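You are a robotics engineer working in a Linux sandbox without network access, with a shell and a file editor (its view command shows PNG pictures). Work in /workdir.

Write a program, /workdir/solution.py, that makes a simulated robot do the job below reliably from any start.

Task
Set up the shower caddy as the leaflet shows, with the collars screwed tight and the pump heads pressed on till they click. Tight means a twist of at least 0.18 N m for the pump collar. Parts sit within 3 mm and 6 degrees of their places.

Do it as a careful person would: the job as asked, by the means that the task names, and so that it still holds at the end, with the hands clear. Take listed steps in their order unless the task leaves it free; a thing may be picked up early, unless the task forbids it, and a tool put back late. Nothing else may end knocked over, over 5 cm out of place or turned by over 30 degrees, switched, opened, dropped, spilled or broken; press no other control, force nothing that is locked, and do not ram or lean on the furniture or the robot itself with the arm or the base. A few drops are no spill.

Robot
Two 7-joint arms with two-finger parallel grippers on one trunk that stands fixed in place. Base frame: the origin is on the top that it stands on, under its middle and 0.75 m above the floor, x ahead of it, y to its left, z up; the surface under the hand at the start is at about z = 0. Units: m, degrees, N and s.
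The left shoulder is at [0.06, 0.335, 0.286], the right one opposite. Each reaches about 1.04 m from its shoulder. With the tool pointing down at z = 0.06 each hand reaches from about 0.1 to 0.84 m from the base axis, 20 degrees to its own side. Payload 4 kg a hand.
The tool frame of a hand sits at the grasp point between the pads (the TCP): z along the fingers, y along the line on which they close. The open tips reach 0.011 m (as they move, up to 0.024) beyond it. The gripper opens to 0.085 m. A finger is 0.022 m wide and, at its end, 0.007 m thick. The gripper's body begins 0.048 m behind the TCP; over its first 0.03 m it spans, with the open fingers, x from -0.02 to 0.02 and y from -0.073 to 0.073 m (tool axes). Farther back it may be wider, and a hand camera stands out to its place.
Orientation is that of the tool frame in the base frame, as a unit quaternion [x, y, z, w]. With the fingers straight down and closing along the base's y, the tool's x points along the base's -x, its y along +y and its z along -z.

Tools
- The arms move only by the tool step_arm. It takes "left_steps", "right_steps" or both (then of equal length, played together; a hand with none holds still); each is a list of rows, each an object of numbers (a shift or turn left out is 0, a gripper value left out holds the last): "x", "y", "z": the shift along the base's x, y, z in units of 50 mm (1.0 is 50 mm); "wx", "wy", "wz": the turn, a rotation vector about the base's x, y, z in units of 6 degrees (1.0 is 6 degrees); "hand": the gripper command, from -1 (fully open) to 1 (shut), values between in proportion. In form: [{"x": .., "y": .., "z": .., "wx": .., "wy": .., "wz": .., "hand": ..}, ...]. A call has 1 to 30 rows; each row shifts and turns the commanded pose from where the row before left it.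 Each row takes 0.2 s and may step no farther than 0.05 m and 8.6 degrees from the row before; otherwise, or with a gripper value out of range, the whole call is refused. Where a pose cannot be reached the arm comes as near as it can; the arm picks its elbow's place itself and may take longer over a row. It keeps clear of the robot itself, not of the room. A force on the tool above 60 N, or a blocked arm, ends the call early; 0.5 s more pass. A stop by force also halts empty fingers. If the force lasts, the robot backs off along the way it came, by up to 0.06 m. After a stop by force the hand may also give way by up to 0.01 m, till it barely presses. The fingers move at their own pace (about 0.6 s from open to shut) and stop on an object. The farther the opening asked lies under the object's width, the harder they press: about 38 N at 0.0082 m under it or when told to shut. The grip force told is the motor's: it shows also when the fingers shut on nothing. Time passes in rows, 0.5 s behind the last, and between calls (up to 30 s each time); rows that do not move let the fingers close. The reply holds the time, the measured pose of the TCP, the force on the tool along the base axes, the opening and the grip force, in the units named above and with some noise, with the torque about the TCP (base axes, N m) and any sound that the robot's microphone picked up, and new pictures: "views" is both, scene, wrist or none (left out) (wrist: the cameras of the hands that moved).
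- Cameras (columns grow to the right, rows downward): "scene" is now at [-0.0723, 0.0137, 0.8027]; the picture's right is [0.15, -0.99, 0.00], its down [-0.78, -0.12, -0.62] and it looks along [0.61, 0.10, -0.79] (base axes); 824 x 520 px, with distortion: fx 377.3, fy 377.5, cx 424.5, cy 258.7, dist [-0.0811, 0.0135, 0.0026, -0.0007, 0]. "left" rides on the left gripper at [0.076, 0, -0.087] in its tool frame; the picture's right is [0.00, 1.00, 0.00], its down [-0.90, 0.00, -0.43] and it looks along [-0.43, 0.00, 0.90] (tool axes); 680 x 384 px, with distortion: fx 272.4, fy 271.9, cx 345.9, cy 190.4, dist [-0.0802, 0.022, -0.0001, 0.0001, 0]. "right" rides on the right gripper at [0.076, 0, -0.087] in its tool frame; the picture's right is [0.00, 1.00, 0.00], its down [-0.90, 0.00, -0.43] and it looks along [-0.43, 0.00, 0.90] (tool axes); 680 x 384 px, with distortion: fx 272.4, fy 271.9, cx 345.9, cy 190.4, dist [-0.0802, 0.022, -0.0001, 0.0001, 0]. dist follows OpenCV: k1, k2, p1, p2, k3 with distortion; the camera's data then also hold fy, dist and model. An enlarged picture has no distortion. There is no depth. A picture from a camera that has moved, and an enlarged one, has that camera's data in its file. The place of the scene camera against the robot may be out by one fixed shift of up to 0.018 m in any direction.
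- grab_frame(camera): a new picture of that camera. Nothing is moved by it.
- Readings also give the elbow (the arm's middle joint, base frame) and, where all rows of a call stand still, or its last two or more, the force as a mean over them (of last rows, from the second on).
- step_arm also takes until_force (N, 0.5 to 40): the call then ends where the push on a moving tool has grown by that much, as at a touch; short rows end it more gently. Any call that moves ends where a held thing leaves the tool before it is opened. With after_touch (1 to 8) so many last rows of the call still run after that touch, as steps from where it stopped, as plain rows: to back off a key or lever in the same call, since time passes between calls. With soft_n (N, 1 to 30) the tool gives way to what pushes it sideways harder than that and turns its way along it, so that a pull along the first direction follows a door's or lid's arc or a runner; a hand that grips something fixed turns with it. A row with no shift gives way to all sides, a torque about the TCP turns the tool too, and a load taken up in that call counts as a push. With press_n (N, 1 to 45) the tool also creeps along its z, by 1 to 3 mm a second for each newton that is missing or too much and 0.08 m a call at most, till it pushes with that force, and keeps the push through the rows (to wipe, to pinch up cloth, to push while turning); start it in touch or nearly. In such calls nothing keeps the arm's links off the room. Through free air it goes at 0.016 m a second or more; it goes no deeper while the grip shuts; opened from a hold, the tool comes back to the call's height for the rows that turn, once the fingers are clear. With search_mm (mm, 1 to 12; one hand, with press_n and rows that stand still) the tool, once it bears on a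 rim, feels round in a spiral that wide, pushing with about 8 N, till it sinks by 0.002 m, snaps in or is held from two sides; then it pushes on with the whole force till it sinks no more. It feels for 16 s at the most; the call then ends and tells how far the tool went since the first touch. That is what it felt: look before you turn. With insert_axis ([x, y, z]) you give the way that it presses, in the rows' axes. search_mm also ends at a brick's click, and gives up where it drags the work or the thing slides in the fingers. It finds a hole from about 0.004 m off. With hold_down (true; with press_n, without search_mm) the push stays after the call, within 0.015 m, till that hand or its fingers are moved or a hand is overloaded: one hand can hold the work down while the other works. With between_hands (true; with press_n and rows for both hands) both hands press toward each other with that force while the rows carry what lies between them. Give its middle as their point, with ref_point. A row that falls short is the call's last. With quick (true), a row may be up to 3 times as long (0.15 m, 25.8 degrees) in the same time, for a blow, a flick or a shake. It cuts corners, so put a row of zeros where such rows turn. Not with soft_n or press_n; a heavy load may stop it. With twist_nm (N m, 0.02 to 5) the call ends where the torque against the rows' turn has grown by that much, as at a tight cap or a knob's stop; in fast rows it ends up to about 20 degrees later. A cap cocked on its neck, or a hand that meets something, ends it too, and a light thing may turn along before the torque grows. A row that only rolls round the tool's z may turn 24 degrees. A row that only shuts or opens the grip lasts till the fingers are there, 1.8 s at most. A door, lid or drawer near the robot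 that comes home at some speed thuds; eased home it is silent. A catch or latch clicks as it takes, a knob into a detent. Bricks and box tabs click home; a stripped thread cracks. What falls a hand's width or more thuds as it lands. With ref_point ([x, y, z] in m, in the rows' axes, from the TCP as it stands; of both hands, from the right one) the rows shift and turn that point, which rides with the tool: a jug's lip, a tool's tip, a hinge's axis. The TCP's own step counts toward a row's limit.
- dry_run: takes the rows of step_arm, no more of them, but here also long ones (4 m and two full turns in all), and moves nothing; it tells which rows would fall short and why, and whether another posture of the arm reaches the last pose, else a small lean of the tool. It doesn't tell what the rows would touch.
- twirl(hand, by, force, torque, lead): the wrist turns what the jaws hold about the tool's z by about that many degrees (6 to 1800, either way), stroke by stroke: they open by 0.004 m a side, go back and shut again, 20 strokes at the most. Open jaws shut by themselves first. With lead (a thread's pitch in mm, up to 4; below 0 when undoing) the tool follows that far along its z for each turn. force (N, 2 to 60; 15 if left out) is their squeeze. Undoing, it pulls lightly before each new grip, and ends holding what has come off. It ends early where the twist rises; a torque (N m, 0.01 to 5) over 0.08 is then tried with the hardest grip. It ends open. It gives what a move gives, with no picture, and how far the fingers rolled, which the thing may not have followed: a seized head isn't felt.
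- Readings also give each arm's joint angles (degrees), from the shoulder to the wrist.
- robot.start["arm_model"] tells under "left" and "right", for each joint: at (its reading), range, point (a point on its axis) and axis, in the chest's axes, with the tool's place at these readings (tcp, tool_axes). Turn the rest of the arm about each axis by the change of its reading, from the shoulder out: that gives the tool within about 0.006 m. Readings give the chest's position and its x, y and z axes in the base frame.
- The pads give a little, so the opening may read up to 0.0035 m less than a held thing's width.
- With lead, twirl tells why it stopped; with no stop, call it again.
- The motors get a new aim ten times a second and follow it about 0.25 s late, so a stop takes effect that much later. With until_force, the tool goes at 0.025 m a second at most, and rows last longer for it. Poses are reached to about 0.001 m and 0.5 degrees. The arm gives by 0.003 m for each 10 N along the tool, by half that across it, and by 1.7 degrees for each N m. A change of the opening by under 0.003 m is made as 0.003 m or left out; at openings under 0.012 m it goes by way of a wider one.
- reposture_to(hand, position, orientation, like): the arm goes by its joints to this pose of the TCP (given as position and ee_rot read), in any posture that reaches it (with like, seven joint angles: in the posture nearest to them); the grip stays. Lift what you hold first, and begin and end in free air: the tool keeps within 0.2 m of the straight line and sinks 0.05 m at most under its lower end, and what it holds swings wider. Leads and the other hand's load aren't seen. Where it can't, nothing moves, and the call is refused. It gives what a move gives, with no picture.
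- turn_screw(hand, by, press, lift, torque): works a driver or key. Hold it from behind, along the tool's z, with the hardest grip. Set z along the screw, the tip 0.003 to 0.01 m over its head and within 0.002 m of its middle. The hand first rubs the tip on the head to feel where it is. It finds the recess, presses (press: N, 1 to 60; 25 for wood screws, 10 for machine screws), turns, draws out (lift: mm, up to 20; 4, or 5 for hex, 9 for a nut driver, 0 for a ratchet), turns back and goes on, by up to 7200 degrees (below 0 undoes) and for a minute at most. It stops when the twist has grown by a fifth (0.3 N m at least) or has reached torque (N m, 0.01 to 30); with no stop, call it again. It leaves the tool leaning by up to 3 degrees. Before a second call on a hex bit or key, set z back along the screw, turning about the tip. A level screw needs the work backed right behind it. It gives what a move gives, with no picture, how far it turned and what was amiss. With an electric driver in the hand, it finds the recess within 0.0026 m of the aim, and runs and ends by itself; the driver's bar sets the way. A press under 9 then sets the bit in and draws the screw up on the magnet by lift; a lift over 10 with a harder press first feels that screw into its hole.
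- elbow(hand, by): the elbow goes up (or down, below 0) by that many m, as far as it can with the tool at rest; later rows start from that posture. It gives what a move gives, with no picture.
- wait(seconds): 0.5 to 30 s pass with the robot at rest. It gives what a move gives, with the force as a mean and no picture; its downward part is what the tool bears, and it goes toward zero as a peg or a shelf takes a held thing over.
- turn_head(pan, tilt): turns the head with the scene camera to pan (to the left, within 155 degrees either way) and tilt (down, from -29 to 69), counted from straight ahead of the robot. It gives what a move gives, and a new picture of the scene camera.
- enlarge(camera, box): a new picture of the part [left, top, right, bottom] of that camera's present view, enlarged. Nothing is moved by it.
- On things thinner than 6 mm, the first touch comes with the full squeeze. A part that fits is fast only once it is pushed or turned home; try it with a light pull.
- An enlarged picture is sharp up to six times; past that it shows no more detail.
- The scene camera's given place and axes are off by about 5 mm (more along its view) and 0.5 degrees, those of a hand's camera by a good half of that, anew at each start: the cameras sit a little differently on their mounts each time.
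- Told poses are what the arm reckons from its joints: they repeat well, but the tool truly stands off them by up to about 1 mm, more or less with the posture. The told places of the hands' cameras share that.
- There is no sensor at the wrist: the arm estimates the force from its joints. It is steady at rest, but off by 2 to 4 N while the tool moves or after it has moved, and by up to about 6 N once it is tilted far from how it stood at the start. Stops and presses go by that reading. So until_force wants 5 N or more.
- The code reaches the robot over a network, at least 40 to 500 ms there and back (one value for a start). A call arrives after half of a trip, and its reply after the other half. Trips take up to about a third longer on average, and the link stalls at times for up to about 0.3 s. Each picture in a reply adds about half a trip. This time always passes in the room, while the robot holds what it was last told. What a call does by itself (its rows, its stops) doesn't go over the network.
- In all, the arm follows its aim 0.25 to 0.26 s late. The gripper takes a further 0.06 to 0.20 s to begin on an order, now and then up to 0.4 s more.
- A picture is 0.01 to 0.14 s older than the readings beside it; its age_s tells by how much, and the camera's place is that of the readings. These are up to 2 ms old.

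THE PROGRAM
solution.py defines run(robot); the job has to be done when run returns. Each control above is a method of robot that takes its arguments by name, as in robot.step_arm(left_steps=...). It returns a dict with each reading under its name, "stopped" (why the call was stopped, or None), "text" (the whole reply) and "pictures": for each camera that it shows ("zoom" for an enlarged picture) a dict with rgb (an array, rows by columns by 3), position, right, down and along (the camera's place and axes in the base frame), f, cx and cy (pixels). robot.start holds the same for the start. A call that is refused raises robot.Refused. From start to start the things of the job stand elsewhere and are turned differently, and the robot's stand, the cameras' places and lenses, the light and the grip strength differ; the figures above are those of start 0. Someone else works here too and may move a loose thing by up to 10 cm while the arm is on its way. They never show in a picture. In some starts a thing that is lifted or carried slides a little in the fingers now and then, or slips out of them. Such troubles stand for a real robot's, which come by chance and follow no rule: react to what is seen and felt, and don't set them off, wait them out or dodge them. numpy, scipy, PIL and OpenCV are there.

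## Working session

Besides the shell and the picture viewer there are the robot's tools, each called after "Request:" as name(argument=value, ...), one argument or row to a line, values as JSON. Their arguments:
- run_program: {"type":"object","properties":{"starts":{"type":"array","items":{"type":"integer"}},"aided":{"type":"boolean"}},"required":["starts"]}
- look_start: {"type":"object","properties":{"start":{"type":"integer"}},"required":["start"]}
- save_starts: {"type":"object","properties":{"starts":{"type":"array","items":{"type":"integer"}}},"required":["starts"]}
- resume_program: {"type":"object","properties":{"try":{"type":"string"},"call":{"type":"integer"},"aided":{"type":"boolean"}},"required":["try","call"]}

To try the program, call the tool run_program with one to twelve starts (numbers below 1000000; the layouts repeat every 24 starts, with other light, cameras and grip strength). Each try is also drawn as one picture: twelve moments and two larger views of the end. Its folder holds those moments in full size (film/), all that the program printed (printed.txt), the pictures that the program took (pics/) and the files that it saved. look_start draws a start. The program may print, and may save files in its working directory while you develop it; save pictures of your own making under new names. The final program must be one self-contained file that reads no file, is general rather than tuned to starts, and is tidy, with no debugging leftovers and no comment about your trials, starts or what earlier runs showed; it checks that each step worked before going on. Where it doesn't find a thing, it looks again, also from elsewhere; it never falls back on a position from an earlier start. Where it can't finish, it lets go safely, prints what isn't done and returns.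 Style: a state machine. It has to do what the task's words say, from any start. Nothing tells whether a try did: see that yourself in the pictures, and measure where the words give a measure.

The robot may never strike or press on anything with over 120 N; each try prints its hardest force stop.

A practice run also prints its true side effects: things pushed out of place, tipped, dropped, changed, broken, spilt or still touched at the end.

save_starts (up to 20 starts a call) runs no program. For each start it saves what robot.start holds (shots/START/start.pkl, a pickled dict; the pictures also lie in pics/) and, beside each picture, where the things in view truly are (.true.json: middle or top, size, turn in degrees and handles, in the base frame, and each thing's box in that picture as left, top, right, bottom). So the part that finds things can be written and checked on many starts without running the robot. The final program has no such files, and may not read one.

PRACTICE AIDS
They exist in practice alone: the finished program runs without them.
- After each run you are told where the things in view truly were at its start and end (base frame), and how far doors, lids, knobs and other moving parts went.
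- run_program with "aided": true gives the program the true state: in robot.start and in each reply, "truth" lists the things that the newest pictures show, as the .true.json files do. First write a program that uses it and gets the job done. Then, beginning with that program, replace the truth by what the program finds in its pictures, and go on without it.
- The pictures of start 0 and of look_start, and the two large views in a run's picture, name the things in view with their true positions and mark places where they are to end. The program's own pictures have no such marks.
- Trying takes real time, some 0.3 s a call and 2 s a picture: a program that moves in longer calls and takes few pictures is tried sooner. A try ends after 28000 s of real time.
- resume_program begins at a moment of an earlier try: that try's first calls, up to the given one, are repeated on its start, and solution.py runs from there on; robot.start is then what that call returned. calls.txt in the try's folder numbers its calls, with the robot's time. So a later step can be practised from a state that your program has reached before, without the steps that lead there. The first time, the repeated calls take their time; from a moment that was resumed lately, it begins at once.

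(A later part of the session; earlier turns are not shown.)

```bash
cd /workdir; grep -E "mount|fixture" runs/017_start22/log.txt | tail -8 | cut -c1-150; for s in 6 3; do echo "=== $s"; sed -n '/== teal bottle/,$p' runs/017_start$s/log.txt | grep -vE "look|grip|elbow|STATE recover" | cut -c1-215 | awk '{k=$3" "$4" "$5; if($3=="sight"||$3=="note"||$3=="=="||$3=="SETBACK"){k=$3$4; if(c[k]++<7) print} else print}' | head -75; done
```

```text
[49 119s]   fixture caddy [500.9, -129.2, -0.3] y-161.6 t0.0  TRUE[0.1, -0.8, -1.0] t0 y-162.0
[49 119s]   fixture rack [404.0, 270.6, -0.0] y0.1 t0.0 
[49 119s]   fixture tray [461.0, -375.0, -0.1] y-3.5 t0.0 
[49 119s]   fixture leaflet [297.4, 94.0, 0.0] y2.3 t0.0 
[49 119s]   fixture tub [150.7, -547.6, 0.0] y1.1 t0.0 
[49 119s]   mount [-0.1, 0.6, 3.4] [0.09, 0.37, 0.14]
[49 119s]   mount [-1.0, -2.6, 6.5] [-0.15, -0.12, 0.18]
[49 119s]   mount [0.0, 0.0, 0.0] [0.0, 0.0, 0.0]
=== 6
[47 123s] == teal bottle right cost 0.2 lean 0 w 50 open 0.066/0.066 from [679.5, -334.9, 10.9] y-45.0 t0.0 cpu 0s real 166s
[50 130s]   sight teal bottle #[49, 50] d[-0.5, -0.1, 0.3] r[-0.4, 0.2, -0.6] p0.44 (0.64:1.1/0.21:1.1) c0.38 TRUE[0.8, -0.3, 0.6] t0 y135.0
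[51 135s]   feel met=False tool [679.9, -334.0, 93.0] y-45.6 t179.5 part  F[1.2, -0.4, 0.7]
[56 145s]   held teal bottle #[55, 56] firm p0.44 loose p0.49 [1.1, 0.5, -2.4] [-0.3, 0.4, 0.0] firm (0.78:0.9/0.08:0.9) TRUE[0.2, 0.6, -0.1] t0 y-139.0
[56 145s]   sight caddy #[55] d[0.4, -0.1, 0.3] r[0.0, 0.0, -0.0] p0.71 (0.71:1.3) c0.76 TRUE[0.1, 0.5, -1.5] t0 y131.0
[57 148s]   feel met=False tool [563.9, -172.0, 117.9] y41.8 t179.7 part [563.7, -172.0, 35.1] y41.8 t0.1 F[1.6, 1.0, -0.3]
[58 152s]     step_arm right {'until_force': 6} stopped in row 11 (right hand): FORCE as the tool got F [0.9, -0.8, 1.7] w 0.0499
[58 152s]   feel met=True tool [564.0, -171.6, 90.6] y41.3 t179.6 part [563.8, -172.1, 7.8] y41.3 t0.3 F[0.9, -0.8, 1.7]
[62 156s]   sight teal bottle #[61, 62] d[0.3, 0.7, 0.9] r[0.1, 0.1, -0.3] p0.48 (0.79:1.0/0.15:1.0) c0.34 TRUE[-0.1, -0.2, -1.2] t0 y-139.0
[62 156s] == tube right cost 0.1 lean 0 w 14 open 0.03/0.03 from [217.8, 117.3, 116.0] y39.9 t0.0 cpu 0s real 229s
[65 161s]   sight tube #[64, 65] d[1.1, 0.5, -0.0] r[-0.1, 0.1, 0.0] p0.35 (0.54:1.5/0.09:1.2) c0.07 TRUE[0.1, 0.2, 0.1] t0 y130.0
[65 161s] SETBACK tube in approach : it is not where it was
[65 161s] == tube right cost 0.3 lean 7 w 14 open 0.03/0.03 from [266.0, 59.8, 116.0] y39.9 t0.0 cpu 0s real 236s
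[68 165s]   sight tube #[67, 68] d[0.9, 0.3, -0.0] r[-0.1, 0.3, 0.0] p0.36 (0.57:1.3/0.08:1.0) c0.26 TRUE[0.3, -0.1, 0.0] t0 y130.0
[69 170s]   feel met=False tool [265.0, 59.0, 142.4] y55.0 t173.3 part  F[0.6, 1.7, 3.0]
[74 178s]   held tube #[73, 74] firm p0.50 loose p0.51 [-0.8, 0.2, 1.5] [0.2, 1.2, -0.0] firm (0.68:1.2/0.27:1.1) TRUE[-0.3, 0.4, 0.0] t1 y86.0
[74 178s]   sight caddy #[73] d[-0.6, 0.4, -0.9] r[0.1, 0.1, -0.1] p0.73 (0.73:1.5) c0.67 TRUE[0.6, 0.1, -0.4] t0 y132.0
[74 178s]   sight teal bottle #[73] d[1.1, -0.1, 0.0] r[-0.0, -0.1, 0.2] p0.71 (0.71:1.0) c0.74 TRUE[0.0, 0.2, -0.3] t0 y-139.0
[75 181s]   feel met=False tool [561.3, -171.8, 249.9] y11.6 t173.4 part [563.0, -171.7, 222.7] y-3.4 t0.3 F[1.1, 0.4, 1.4]
[76 187s]   feel met=False tool [563.0, -172.1, 146.2] y11.1 t172.8 part [565.1, -172.0, 119.0] y-4.0 t0.4 F[-0.5, 2.9, 3.5]
[80 191s]   sight tube #[79, 80] d[1.9, -1.4, 1.2] r[-1.1, 1.2, 0.0] p0.49 (0.59:1.3/0.36:1.2) c0.18 TRUE[-0.1, 1.1, -1.5] t0 y84.0
[85 201s]   note tube [564.0, -173.6, 118.9] y-112.0 t1.1 p0.52 c0.37 s1.40 TRUE[0.1, 1.2, 0.2] t0 y84.0
[85 201s] SETBACK tube in check : it does not sit in its place
[85 201s] == tube right cost 0.2 lean 0 w 14 open 0.03/0.03 from [564.0, -173.6, 118.9] y-112.0 t1.1 cpu 2s real 306s
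[88 209s]   sight tube #[87, 88] d[0.9, 0.4, 1.5] r[0.2, 0.8, -0.0] p0.49 (0.60:1.2/0.36:1.2) c0.14 TRUE[-0.3, 0.7, -1.3] t0 y84.0
[89 214s]   feel met=False tool [564.8, -172.4, 148.1] y23.0 t178.7 part  F[0.2, 2.2, 1.5]
[94 220s]   held tube #[93, 94] firm p0.51 loose p0.50 [-1.1, -0.1, 0.7] [0.6, -2.1, 0.0] firm (0.67:1.4/0.29:1.1) TRUE[0.3, -0.3, -1.8] t1 y72.0
[94 220s]   sight caddy #[93] d[-0.2, 0.2, -0.9] r[0.1, 0.1, 0.1] p0.72 (0.72:1.6) c0.68 TRUE[0.8, -0.1, -0.4] t0 y132.0
[94 220s]   sight teal bottle #[93] d[0.6, -0.9, 0.0] r[-0.0, -0.1, 0.3] p0.69 (0.69:1.0) c0.65 TRUE[-0.4, -0.4, -0.3] t0 y-138.0
[95 224s]   feel met=False tool [563.7, -173.0, 250.5] y11.8 t179.7 part [563.6, -173.0, 222.4] y-123.2 t0.3 F[1.6, 0.6, -0.1]
[96 230s]     step_arm right {'until_force': 6} stopped in row 26 (right hand): FORCE as the tool got F [-0.5, 0.6, 1.4] w 0.0139
[96 230s]   feel met=True tool [563.9, -172.2, 148.6] y11.4 t179.2 part [563.6, -172.4, 120.5] y-123.6 t0.4 F[-0.5, 0.6, 1.4]
[100 233s]   sight tube #[99, 100] d[1.2, -0.9, 1.3] r[-0.8, 1.1, 0.0] p0.49 (0.61:1.2/0.36:1.3) c0.16 TRUE[-0.5, 0.0, -1.6] t0 y72.0
[100 233s] == collar right cost 0.9 lean 7 w 34 open 0.05/0.05 from [340.2, 86.5, 10.0] y-148.1 t0.0 cpu 3s real 356s
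[103 242s]   sight collar #[102, 103] d[0.7, 0.2, -0.0] r[0.2, 0.1, -0.0] p0.50 (0.68:1.3/0.14:0.7) c0.27 TRUE[0.0, 0.3, -0.2] t0 y16.0
[104 247s]   feel met=False tool [340.8, 88.9, 34.5] y62.0 t173.0 part  F[2.4, 0.3, 0.8]
[109 255s]   held collar #[108, 109] firm p0.45 loose p0.48 [0.6, 0.2, -0.6] [0.3, 3.3, -0.0] firm (0.59:1.1/0.28:1.0) TRUE[-0.1, 0.0, 0.4] t0 y-34.0
[109 255s]   sight caddy #[108] d[0.0, -0.0, -0.7] r[0.1, 0.0, -0.0] p0.74 (0.74:0.9) c0.66 TRUE[0.8, -0.1, -0.6] t0 y132.0
[109 255s]   sight teal bottle #[108] d[0.7, -1.0, 0.1] r[0.0, -0.0, 0.1] p0.77 (0.77:0.9) c0.62 TRUE[-0.6, -0.2, -0.3] t0 y-138.0
[110 258s]   feel met=False tool [566.0, -172.5, 182.1] y11.3 t173.0 part [563.9, -173.0, 156.9] y161.3 t0.2 F[0.8, 1.4, 0.5]
[111 262s]     step_arm right {'until_force': 6} stopped in row 14 (right hand): FORCE as the tool got F [-0.2, 1.0, 0.9] w 0.0331
[111 262s]   feel met=True tool [565.5, -171.4, 143.7] y11.8 t172.5 part [563.2, -172.0, 118.5] y161.8 t0.3 F[-0.2, 1.0, 0.9]
[115 265s]   sight collar #[114, 115] d[0.4, -0.8, -1.2] r[1.5, -2.6, -0.0] p0.50 (0.65:1.3/0.33:1.3) c-0.27 TRUE[0.0, -0.2, 1.3] t0 y-32.0
[115 265s] STATE tighten
[117 272s]   feel met=False tool [563.3, -172.3, 137.3] y11.4 t179.9 part  F[0.8, 0.1, 1.1]
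[118 323s]     twirl right {'by': 720, 'force': 20, 'torque': 0.33, 'lead': np.int64(3)} fingers rolled: 720.0|strokes: 5 F [0.6, 1.9, 0.7] w 0.0493
[121 366s]     twirl right {'by': 720, 'force': 20, 'torque': 0.33, 'lead': np.int64(3)} fingers rolled: 333.0|strokes: 4|stopped: the twist at the wrist rose to the torque asked for F [1.6, 0.2, 0.7] w 0.0493
[125 370s]   sight collar #[124, 125] d[0.3, -0.4, -1.3] r[-0.9, -1.0, -0.0] p0.48 (0.67:1.3/0.26:1.3) c0.00 TRUE[-0.1, 0.1, 1.6] t0 y-43.0
[125 370s] == head right cost 0.1 lean 0 w 24 open 0.04/0.04 from [361.8, 140.1, 22.0] y39.9 t0.0 cpu 0s real 611s
[128 378s]   sight head #[127, 128] d[1.1, -0.4, -0.1] r[-0.0, 0.1, 0.0] p0.49 (0.72:1.7/0.21:1.5) c0.18 TRUE[-0.1, 0.5, 0.4] t0 y130.0
[129 382s]   feel met=False tool [363.5, 139.4, 49.7] y40.1 t179.9 part  F[0.4, 1.7, 2.2]
[134 390s]   held head #[133, 134] firm p0.60 loose p0.64 [-1.5, -0.1, 1.6] [1.2, -1.5, -0.5] firm (0.70:1.6/0.17:0.4) TRUE[-0.0, -0.1, 0.8] t0 y132.0
[134 390s]   sight caddy #[133] d[0.7, -0.4, 0.1] r[0.0, -0.0, 0.1] p0.78 (0.78:0.5) c0.75 TRUE[0.1, 0.3, -1.4] t0 y132.0
[134 390s]   sight teal bottle #[133] d[-0.6, 0.0, 0.0] r[0.0, -0.0, 0.4] p0.87 (0.87:0.6) c0.49 TRUE[-0.2, 0.1, -0.3] t0 y-138.0
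[135 393s]   feel met=False tool [564.1, -171.5, 186.9] y41.5 t179.7 part [563.8, -171.6, 158.4] y41.4 t0.4 F[0.4, 1.5, 0.7]
[136 395s]     step_arm right {'until_force': 6} stopped in row 5 (right hand): FORCE as the tool got F [-0.8, 1.1, 1.7] w 0.0235
[136 395s]   feel met=True tool [563.8, -171.9, 179.7] y41.4 t179.6 part [563.7, -172.1, 151.2] y41.3 t0.1 F[-0.8, 1.1, 1.7]
[137 398s]   push (17, 1.6) {} tool [564.6, -171.4, 179.1] y41.4 t179.0 part [564.9, -171.5, 150.6] y41.3 t0.8 F[-1.3, 0.9, 16.6]
[138 400s]   push (3, 1) {} tool [564.2, -171.6, 179.1] y41.4 t179.4 part [564.3, -171.7, 150.6] y41.3 t0.3 F[0.7, -0.1, 2.9]
[142 403s]   sight head #[141, 142] d[0.2, 0.1, 1.4] r[-0.4, 0.8, -0.0] p0.59 (0.72:1.7/0.28:0.8) c0.19 TRUE[-0.1, -0.2, 1.0] t1 y132.0
[142 403s] STATE press
[144 409s]     step_arm right {'until_force': 6} stopped in row 9 (right hand): FORCE as the tool got F [-0.2, 0.2, 2.2] w 0.002
[144 409s]   feel met=True tool [564.2, -171.3, 194.7] y11.6 t179.8 part  F[-0.2, 0.2, 2.2]
[145 412s]   push (30, 2) {} tool [565.4, -170.9, 191.9] y11.6 t179.1 part  F[-5.1, -2.2, 29.4]
[146 415s]     step_arm right {'press_n': 45, 'insert_axis': [0, 0, -1]} heard: snap F [-8.6, -1.5, 45.3] w 0.0
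[146 415s]   push (45, 2) {} tool [565.8, -170.5, 188.4] y11.7 t179.1 part  F[-8.6, -1.5, 45.3]
[148 419s] STATE turn
[150 424s]   feel met=False tool [564.0, -172.0, 174.0] y31.3 t179.5 part  F[-0.1, -0.3, -0.1]
[156 431s]   sight head #[155, 156] d[-0.8, -0.2, -0.4] r[-0.5, 0.1, 10.8] p0.58 (0.75:1.7/0.29:1.1) c0.24 TRUE[0.4, 0.7, 1.3] t1 y142.0
[161 441s]   note head [563.6, -171.9, 144.8] y51.9 t0.6 p0.66 c0.31 s1.79 TRUE[-0.1, 0.5, 0.4] t1 y142.0
[161 441s] STATE turn
[163 449s]   feel met=False tool [563.6, -172.6, 174.7] y52.1 t179.7 part  F[1.5, 0.9, 1.8]
[169 456s]   sight head #[168, 169] d[-0.7, -0.2, -0.3] r[-0.4, 0.3, 0.3] p0.59 (0.72:1.7/0.33:1.0) c0.18 TRUE[-0.1, 0.1, 1.2] t1 y132.0
[169 456s] STATE inspect
[176 472s] STATE finish
=== 3
[47 112s] == teal bottle right cost 0.2 lean 0 w 50 open 0.066/0.066 from [406.4, -378.5, 10.9] y92.0 t0.0 cpu 0s real 151s
[50 117s]   sight teal bottle #[49, 50] d[0.6, 0.9, 0.1] r[-0.1, -0.0, -0.0] p0.44 (0.76:1.1/0.17:1.3) c0.51 TRUE[-0.0, -0.5, 0.8] t0 y92.0
[51 122s]   feel met=False tool [407.1, -377.1, 93.7] y1.8 t179.7 part  F[0.0, -0.1, 0.3]
[56 131s]   held teal bottle #[55, 56] firm p0.48 loose p0.58 [1.9, -0.4, -2.3] [-0.4, 0.0, 0.4] SLID (0.80:0.9/0.30:0.8) TRUE[0.4, -1.3, -1.4] t0 y166.0
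[56 131s]   sight caddy #[55] d[0.7, 0.3, 0.2] r[-0.0, -0.1, 0.0] p0.88 (0.88:1.2) c0.78 TRUE[-0.3, -0.5, -1.4] t0 y-14.0
[59 134s]   held teal bottle #[58, 59] firm p0.57 loose p0.57 [-0.5, -0.1, -0.0] [0.0, -0.0, 0.1] firm (0.80:0.9/0.30:0.8) TRUE[0.3, -1.0, -2.1] t0 y167.0
[59 134s]   sight caddy #[58] d[0.0, -0.1, 0.0] r[-0.0, -0.1, 0.0] p0.87 (0.87:1.2) c0.72 TRUE[-0.3, -0.4, -1.3] t0 y-14.0
[60 136s]   feel met=False tool [375.2, -56.6, 114.8] y76.9 t179.8 part [374.8, -55.2, 34.2] y166.5 t0.2 F[-0.3, -0.1, 0.6]
[61 139s]     step_arm right {'until_force': 6} stopped in row 10 (right hand): FORCE as the tool got F [-0.6, -0.9, 1.5] w 0.0499
[61 139s]   feel met=True tool [375.0, -55.7, 90.1] y76.9 t179.3 part [374.0, -54.8, 9.5] y166.5 t0.4 F[-0.6, -0.9, 1.5]
[65 142s]   sight teal bottle #[64, 65] d[-0.1, 0.2, 0.0] r[0.1, -0.4, 0.4] p0.56 (0.76:1.0/0.29:0.8) c0.37 TRUE[0.3, -1.0, -0.3] t0 y167.0
[65 142s] == tube right cost 0.1 lean 0 w 14 open 0.03/0.03 from [403.7, 195.2, 116.0] y0.0 t0.0 cpu 0s real 212s
[68 146s]   sight tube #[67, 68] d[0.5, 0.7, -0.0] r[-0.2, 0.1, 0.0] p0.31 (0.60:1.2/0.11:1.9) c-0.02 TRUE[0.8, -0.8, 0.1] t0 y90.0
[68 146s] SETBACK tube in approach : it is not where it was
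[68 146s] == tube right cost 0.3 lean 7 w 14 open 0.03/0.03 from [403.7, 270.2, 116.0] y0.0 t0.0 cpu 0s real 216s
[71 148s]   sight tube #[70, 71] d[0.7, 1.0, -0.0] r[-0.5, 0.0, -0.0] p0.38 (0.60:1.3/0.21:1.7) c-0.06 TRUE[0.7, -1.0, 0.1] t0 y90.0
[71 148s] SETBACK tube in approach : it is not where it was
[71 148s] == tube left cost 0.8 lean 13 w 14 open 0.03/0.03 from [403.6, 345.2, 116.0] y0.0 t0.0 cpu 0s real 220s
[75 156s]   sight tube #[74, 75] d[0.6, 0.1, 0.0] r[-0.1, 0.2, -0.0] p0.34 (0.56:1.8/0.12:1.9) c0.05 TRUE[0.9, -0.3, 0.1] t0 y90.0
[75 156s] SETBACK tube in approach : it is not where it was
[77 159s]   note tube [432.5, 198.1, 113.4] y109.3 t2.6 p0.49 c0.22 s0.82 TRUE[-28.9, -3.5, 2.6] t0 y90.0
[82 166s]   note tube [404.3, 195.7, 116.3] y125.3 t0.2 p0.48 c0.31 s1.19 TRUE[0.6, -0.7, -0.3] t0 y90.0
[82 166s] == tube left cost 0.2 lean 7 w 14 open 0.03/0.03 from [404.3, 195.7, 116.3] y125.3 t0.2 cpu 0s real 241s
[85 169s]   sight tube #[84, 85] d[0.2, -0.1, -0.1] r[-0.0, 0.3, 0.0] p0.34 (0.58:1.7/0.11:1.9) c0.05 TRUE[0.6, -0.6, -0.2] t0 y90.0
[85 169s] SETBACK tube in approach : it is not where it was
[87 173s]   note tube [256.1, 150.9, 84.8] y-102.0 t47.5 p0.24 c0.60 s0.83
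[93 185s]   note tube [246.7, 161.8, 89.3] y74.8 t35.3 p0.26 c0.32 s1.15
[96 189s]   note tube [195.2, 12.4, 212.7] y2.1 t102.1 p0.46 c0.45 s0.78
[101 197s]   note tube [203.5, 8.1, 196.1] y-135.6 t95.2 p0.35 c0.14 s0.79
[104 201s]   note tube [403.9, 195.9, 116.1] y125.3 t0.1 p0.45 c0.16 s1.09 TRUE[1.2, -0.9, -0.1] t0 y90.0
[109 209s] == tube right cost 0.8 lean 0 w 14 open 0.03/0.03 from [403.2, 196.0, 115.4] y146.7 t1.7 cpu 0s real 304s
[113 218s]   sight tube #[112, 113] d[1.2, -0.5, 0.0] r[-1.8, -0.9, 0.1] p0.33 (0.61:1.2/0.13:1.9) c0.05 TRUE[0.9, 0.1, 0.7] t0 y90.0
[113 218s] SETBACK tube in approach : it is not where it was
[128 244s] == tube right cost 0.7 lean 0 w 14 open 0.03/0.03 from [404.7, 195.5, 115.6] y176.1 t1.2 cpu 0s real 347s
[132 252s]   sight tube #[131, 132] d[-0.7, -0.4, -0.5] r[-2.1, 1.7, -0.1] p0.33 (0.59:1.2/0.14:1.9) c-0.12 TRUE[1.3, 1.4, 1.0] t0 y90.0
[132 252s] SETBACK tube in approach : it is not where it was
[148 285s] == tube left cost 0.7 lean 13 w 14 open 0.03/0.03 from [403.9, 195.0, 114.6] y82.5 t0.3 cpu 0s real 398s
[152 291s]   sight tube #[151, 152] d[-0.5, 1.1, 0.2] r[0.3, 0.3, -0.1] p0.36 (0.59:1.8/0.11:1.9) c-0.06 TRUE[2.0, -1.2, 1.3] t0 y90.0
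[152 291s] SETBACK tube in approach : it is not where it was
[255 472s]   feel met=False tool [410.8, 268.9, 145.6] y-9.0 t161.8 part  F[-0.5, 0.2, -0.7]
[260 480s]   held tube #[259, 260] firm p0.44 loose p0.50 [-0.8, -0.8, -1.1] [0.0, -3.0, -0.2] SLID (0.68:1.6/0.28:1.3) TRUE[2.5, -2.9, -0.8] t1 y55.0
[260 480s]   sight caddy #[259] d[-0.2, -0.8, -0.3] r[-0.0, -0.0, -0.2] p0.77 (0.77:0.5) c0.69 TRUE[-0.1, 0.4, -1.0] t0 y-14.0
[260 480s]   sight teal bottle #[259] d[-0.4, -0.1, 0.0] r[-0.0, -0.0, 0.2] p0.77 (0.77:1.2) c0.68 TRUE[0.3, -0.3, -0.3] t0 y167.0
[263 482s]   held tube #[262, 263] firm p0.49 loose p0.55 [1.1, -0.3, -2.4] [-0.1, 0.0, 0.0] SLID (0.67:1.6/0.36:1.2) TRUE[1.0, -1.6, -2.9] t4 y55.0
[263 482s]   sight caddy #[262] d[-0.3, 0.3, -0.4] r[-0.0, -0.0, 0.0] p0.77 (0.77:0.5) c0.77 TRUE[0.1, 0.1, -0.8] t0 y-14.0
[263 482s]   sight teal bottle #[262] d[-0.3, -0.2, -0.0] r[-0.0, -0.0, 0.2] p0.74 (0.74:1.2) c0.66 TRUE[0.5, -0.5, -0.3] t0 y167.0
[264 485s]   feel met=False tool [375.2, -59.1, 248.9] y-44.1 t166.4 part [373.6, -55.8, 221.9] y76.0 t0.3 F[0.2, 1.0, -1.1]
[265 491s]     step_arm left {'until_force': 6} stopped in row 26 (left hand): FORCE as the tool got F [-0.5, 0.7, 0.4] w 0.0136
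[265 491s]   feel met=True tool [375.6, -58.8, 150.0] y-43.7 t166.0 part [373.8, -55.5, 123.0] y76.5 t0.2 F[-0.5, 0.7, 0.4]
[269 494s] == collar left cost 0.3 lean 0 w 34 open 0.05/0.05 from [613.6, 162.6, 10.0] y-95.8 t0.0 cpu 1s real 681s
[272 500s]   sight collar #[271, 272] d[0.5, -0.3, -0.1] r[0.0, -0.1, -0.0] p0.48 (0.67:1.4/0.23:1.2) c0.32 TRUE[0.9, -0.3, -0.1] t0 y-147.0
[273 504s]   feel met=False tool [614.0, 162.1, 35.1] y-20.9 t179.9 part  F[-0.9, 1.2, 1.2]
[278 511s]   held collar #[277, 278] firm p0.53 loose p0.53 [-0.6, -0.8, 0.6] [-0.5, 1.3, 0.3] firm (0.70:1.1/0.27:0.9) TRUE[1.0, -0.7, 0.4] t0 y-155.0
[278 511s]   sight caddy #[277] d[-0.5, -0.2, 0.1] r[-0.0, 0.0, 0.0] p0.79 (0.79:0.2) c0.00 TRUE[0.7, 0.3, -1.3] t0 y-14.0
[278 511s]   sight teal bottle #[277] d[-0.4, 0.2, 0.1] r[0.0, -0.0, 0.2] p0.82 (0.82:0.8) c0.69 TRUE[1.1, -0.6, -0.4] t0 y167.0
[279 514s]   feel met=False tool [373.1, -56.9, 184.2] y-28.6 t179.5 part [372.8, -56.1, 158.2] y-103.6 t0.2 F[-1.2, 0.4, -0.1]
[280 517s]     step_arm left {'until_force': 6} stopped in row 14 (left hand): FORCE as the tool got F [-1.1, 0.6, 0.8] w 0.0336
[280 517s]   feel met=True tool [373.4, -56.2, 145.4] y-28.6 t179.5 part [373.1, -55.4, 119.4] y-103.6 t0.2 F[-1.1, 0.6, 0.8]
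[281 520s]     step_arm left {'press_n': 10, 'insert_axis': [0, 0, -1], 'search_mm': 4} the left tool went since the first touch: [0.0002, -0.0005, -0.0051]|stopped in row 5 (left hand): it sank and bears again, or 
[281 520s]   push (10, 1) {'search_mm': 4} tool [373.7, -56.9, 140.3] y-28.6 t179.5 part [373.3, -55.8, 114.3] y-103.6 t0.5 F[-0.1, 1.6, 0.5]
[285 523s]   sight collar #[284, 285] d[-0.8, -0.3, -2.3] r[-2.0, -2.6, 0.0] p0.48 (0.69:1.2/0.26:1.4) c-0.28 TRUE[3.0, -1.4, 2.4] t0 y-155.0
[285 523s] STATE tighten
[287 530s]   feel met=False tool [373.2, -55.4, 137.3] y-43.8 t179.7 part  F[-0.1, 1.2, 0.8]
[288 580s]     twirl left {'by': 720, 'force': 20, 'torque': 0.33, 'lead': np.int64(3)} fingers rolled: 720.0|strokes: 5 F [-0.5, 0.6, -0.2] w 0.0504
[291 623s]     twirl left {'by': 720, 'force': 20, 'torque': 0.33, 'lead': np.int64(3)} fingers rolled: 352.0|strokes: 4|stopped: the twist at the wrist rose to the torque asked for F [0.1, 1.7, -1.5] w 0.0497
[295 626s]   sight collar #[294, 295] d[0.7, -1.1, -1.6] r[-0.2, -0.4, 0.0] p0.56 (0.69:1.3/0.30:0.8) c0.00 TRUE[0.1, 0.6, 1.8] t0 y-166.0
[295 626s] == head left cost 0.2 lean 0 w 24 open 0.04/0.04 from [528.6, 345.3, 22.0] y0.0 t0.0 cpu 0s real 915s
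[300 636s]   sight head #[299, 300] d[-0.1, 0.2, -0.0] r[-0.1, 0.0, -0.2] p0.46 (0.76:1.7/0.10:1.6) c0.48
[301 640s]   feel met=False tool [529.1, 345.9, 50.2] y0.0 t179.8 part  F[-0.9, -0.4, 0.9]
[306 649s]   held head #[305, 306] firm p0.62 loose p0.66 [-1.5, -0.0, 0.9] [-2.3, -1.4, 1.1] firm (0.76:1.6/0.07:0.4)
[306 649s]   sight caddy #[305] d[0.0, 0.2, -0.0] r[0.0, 0.0, 0.1] p0.87 (0.87:0.5) c0.60 TRUE[0.6, 0.1, -1.2] t0 y-14.0
[306 649s]   sight teal bottle #[305] d[0.5, -0.0, 0.1] r[-0.0, 0.0, 0.6] p0.85 (0.85:0.6) c0.52 TRUE[0.2, -0.5, -0.3] t0 y168.0
[307 651s]   feel met=False tool [373.4, -55.3, 187.3] y-103.4 t179.7 part [373.9, -54.5, 158.9] y-103.3 t0.1 F[-0.2, 0.1, 0.2]
[308 653s]     step_arm left {'until_force': 6} stopped in row 5 (left hand): FORCE as the tool got F [-0.7, 0.1, 1.3] w 0.0237
[308 653s]   feel met=True tool [373.6, -57.3, 180.8] y-104.0 t179.7 part [374.1, -56.6, 152.4] y-103.9 t0.2 F[-0.7, 0.1, 1.3]
```

```bash
cd /workdir; ls; wc -l src/*.py dev/*.py
```

```text
__pycache__
build.sh
data
dev
pics
runs
scratch
shots
solution.py
src
start0
   267 src/a_geometry.py
   287 src/b_models.py
   267 src/c_vision.py
   344 src/d_search.py
   172 src/e_robot.py
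   469 src/f_planning.py
   244 src/g_world.py
   461 src/h_job.py
     3 dev/base.py
    33 dev/d1.py
    58 dev/d2.py
    23 dev/d3.py
     9 dev/d4.py
    21 dev/d5.py
     6 dev/d6.py
    37 dev/data.py
    97 dev/hook.py
    19 dev/m1.py
    34 dev/m2.py
    45 dev/m3.py
    22 dev/m4.py
    21 dev/m5.py
    15 dev/m6.py
     7 dev/only.py
    27 dev/p1.py
    22 dev/p2.py
    56 dev/p3.py
    56 dev/p4.py
    28 dev/p5.py
    94 dev/probe_lib.py
    31 dev/replay.py
    29 dev/resume.py
    15 dev/t1.py
    30 dev/t2.py
    18 dev/t3.py
    41 dev/t4.py
    33 dev/t5.py
    55 dev/tools.py
  3496 total
```

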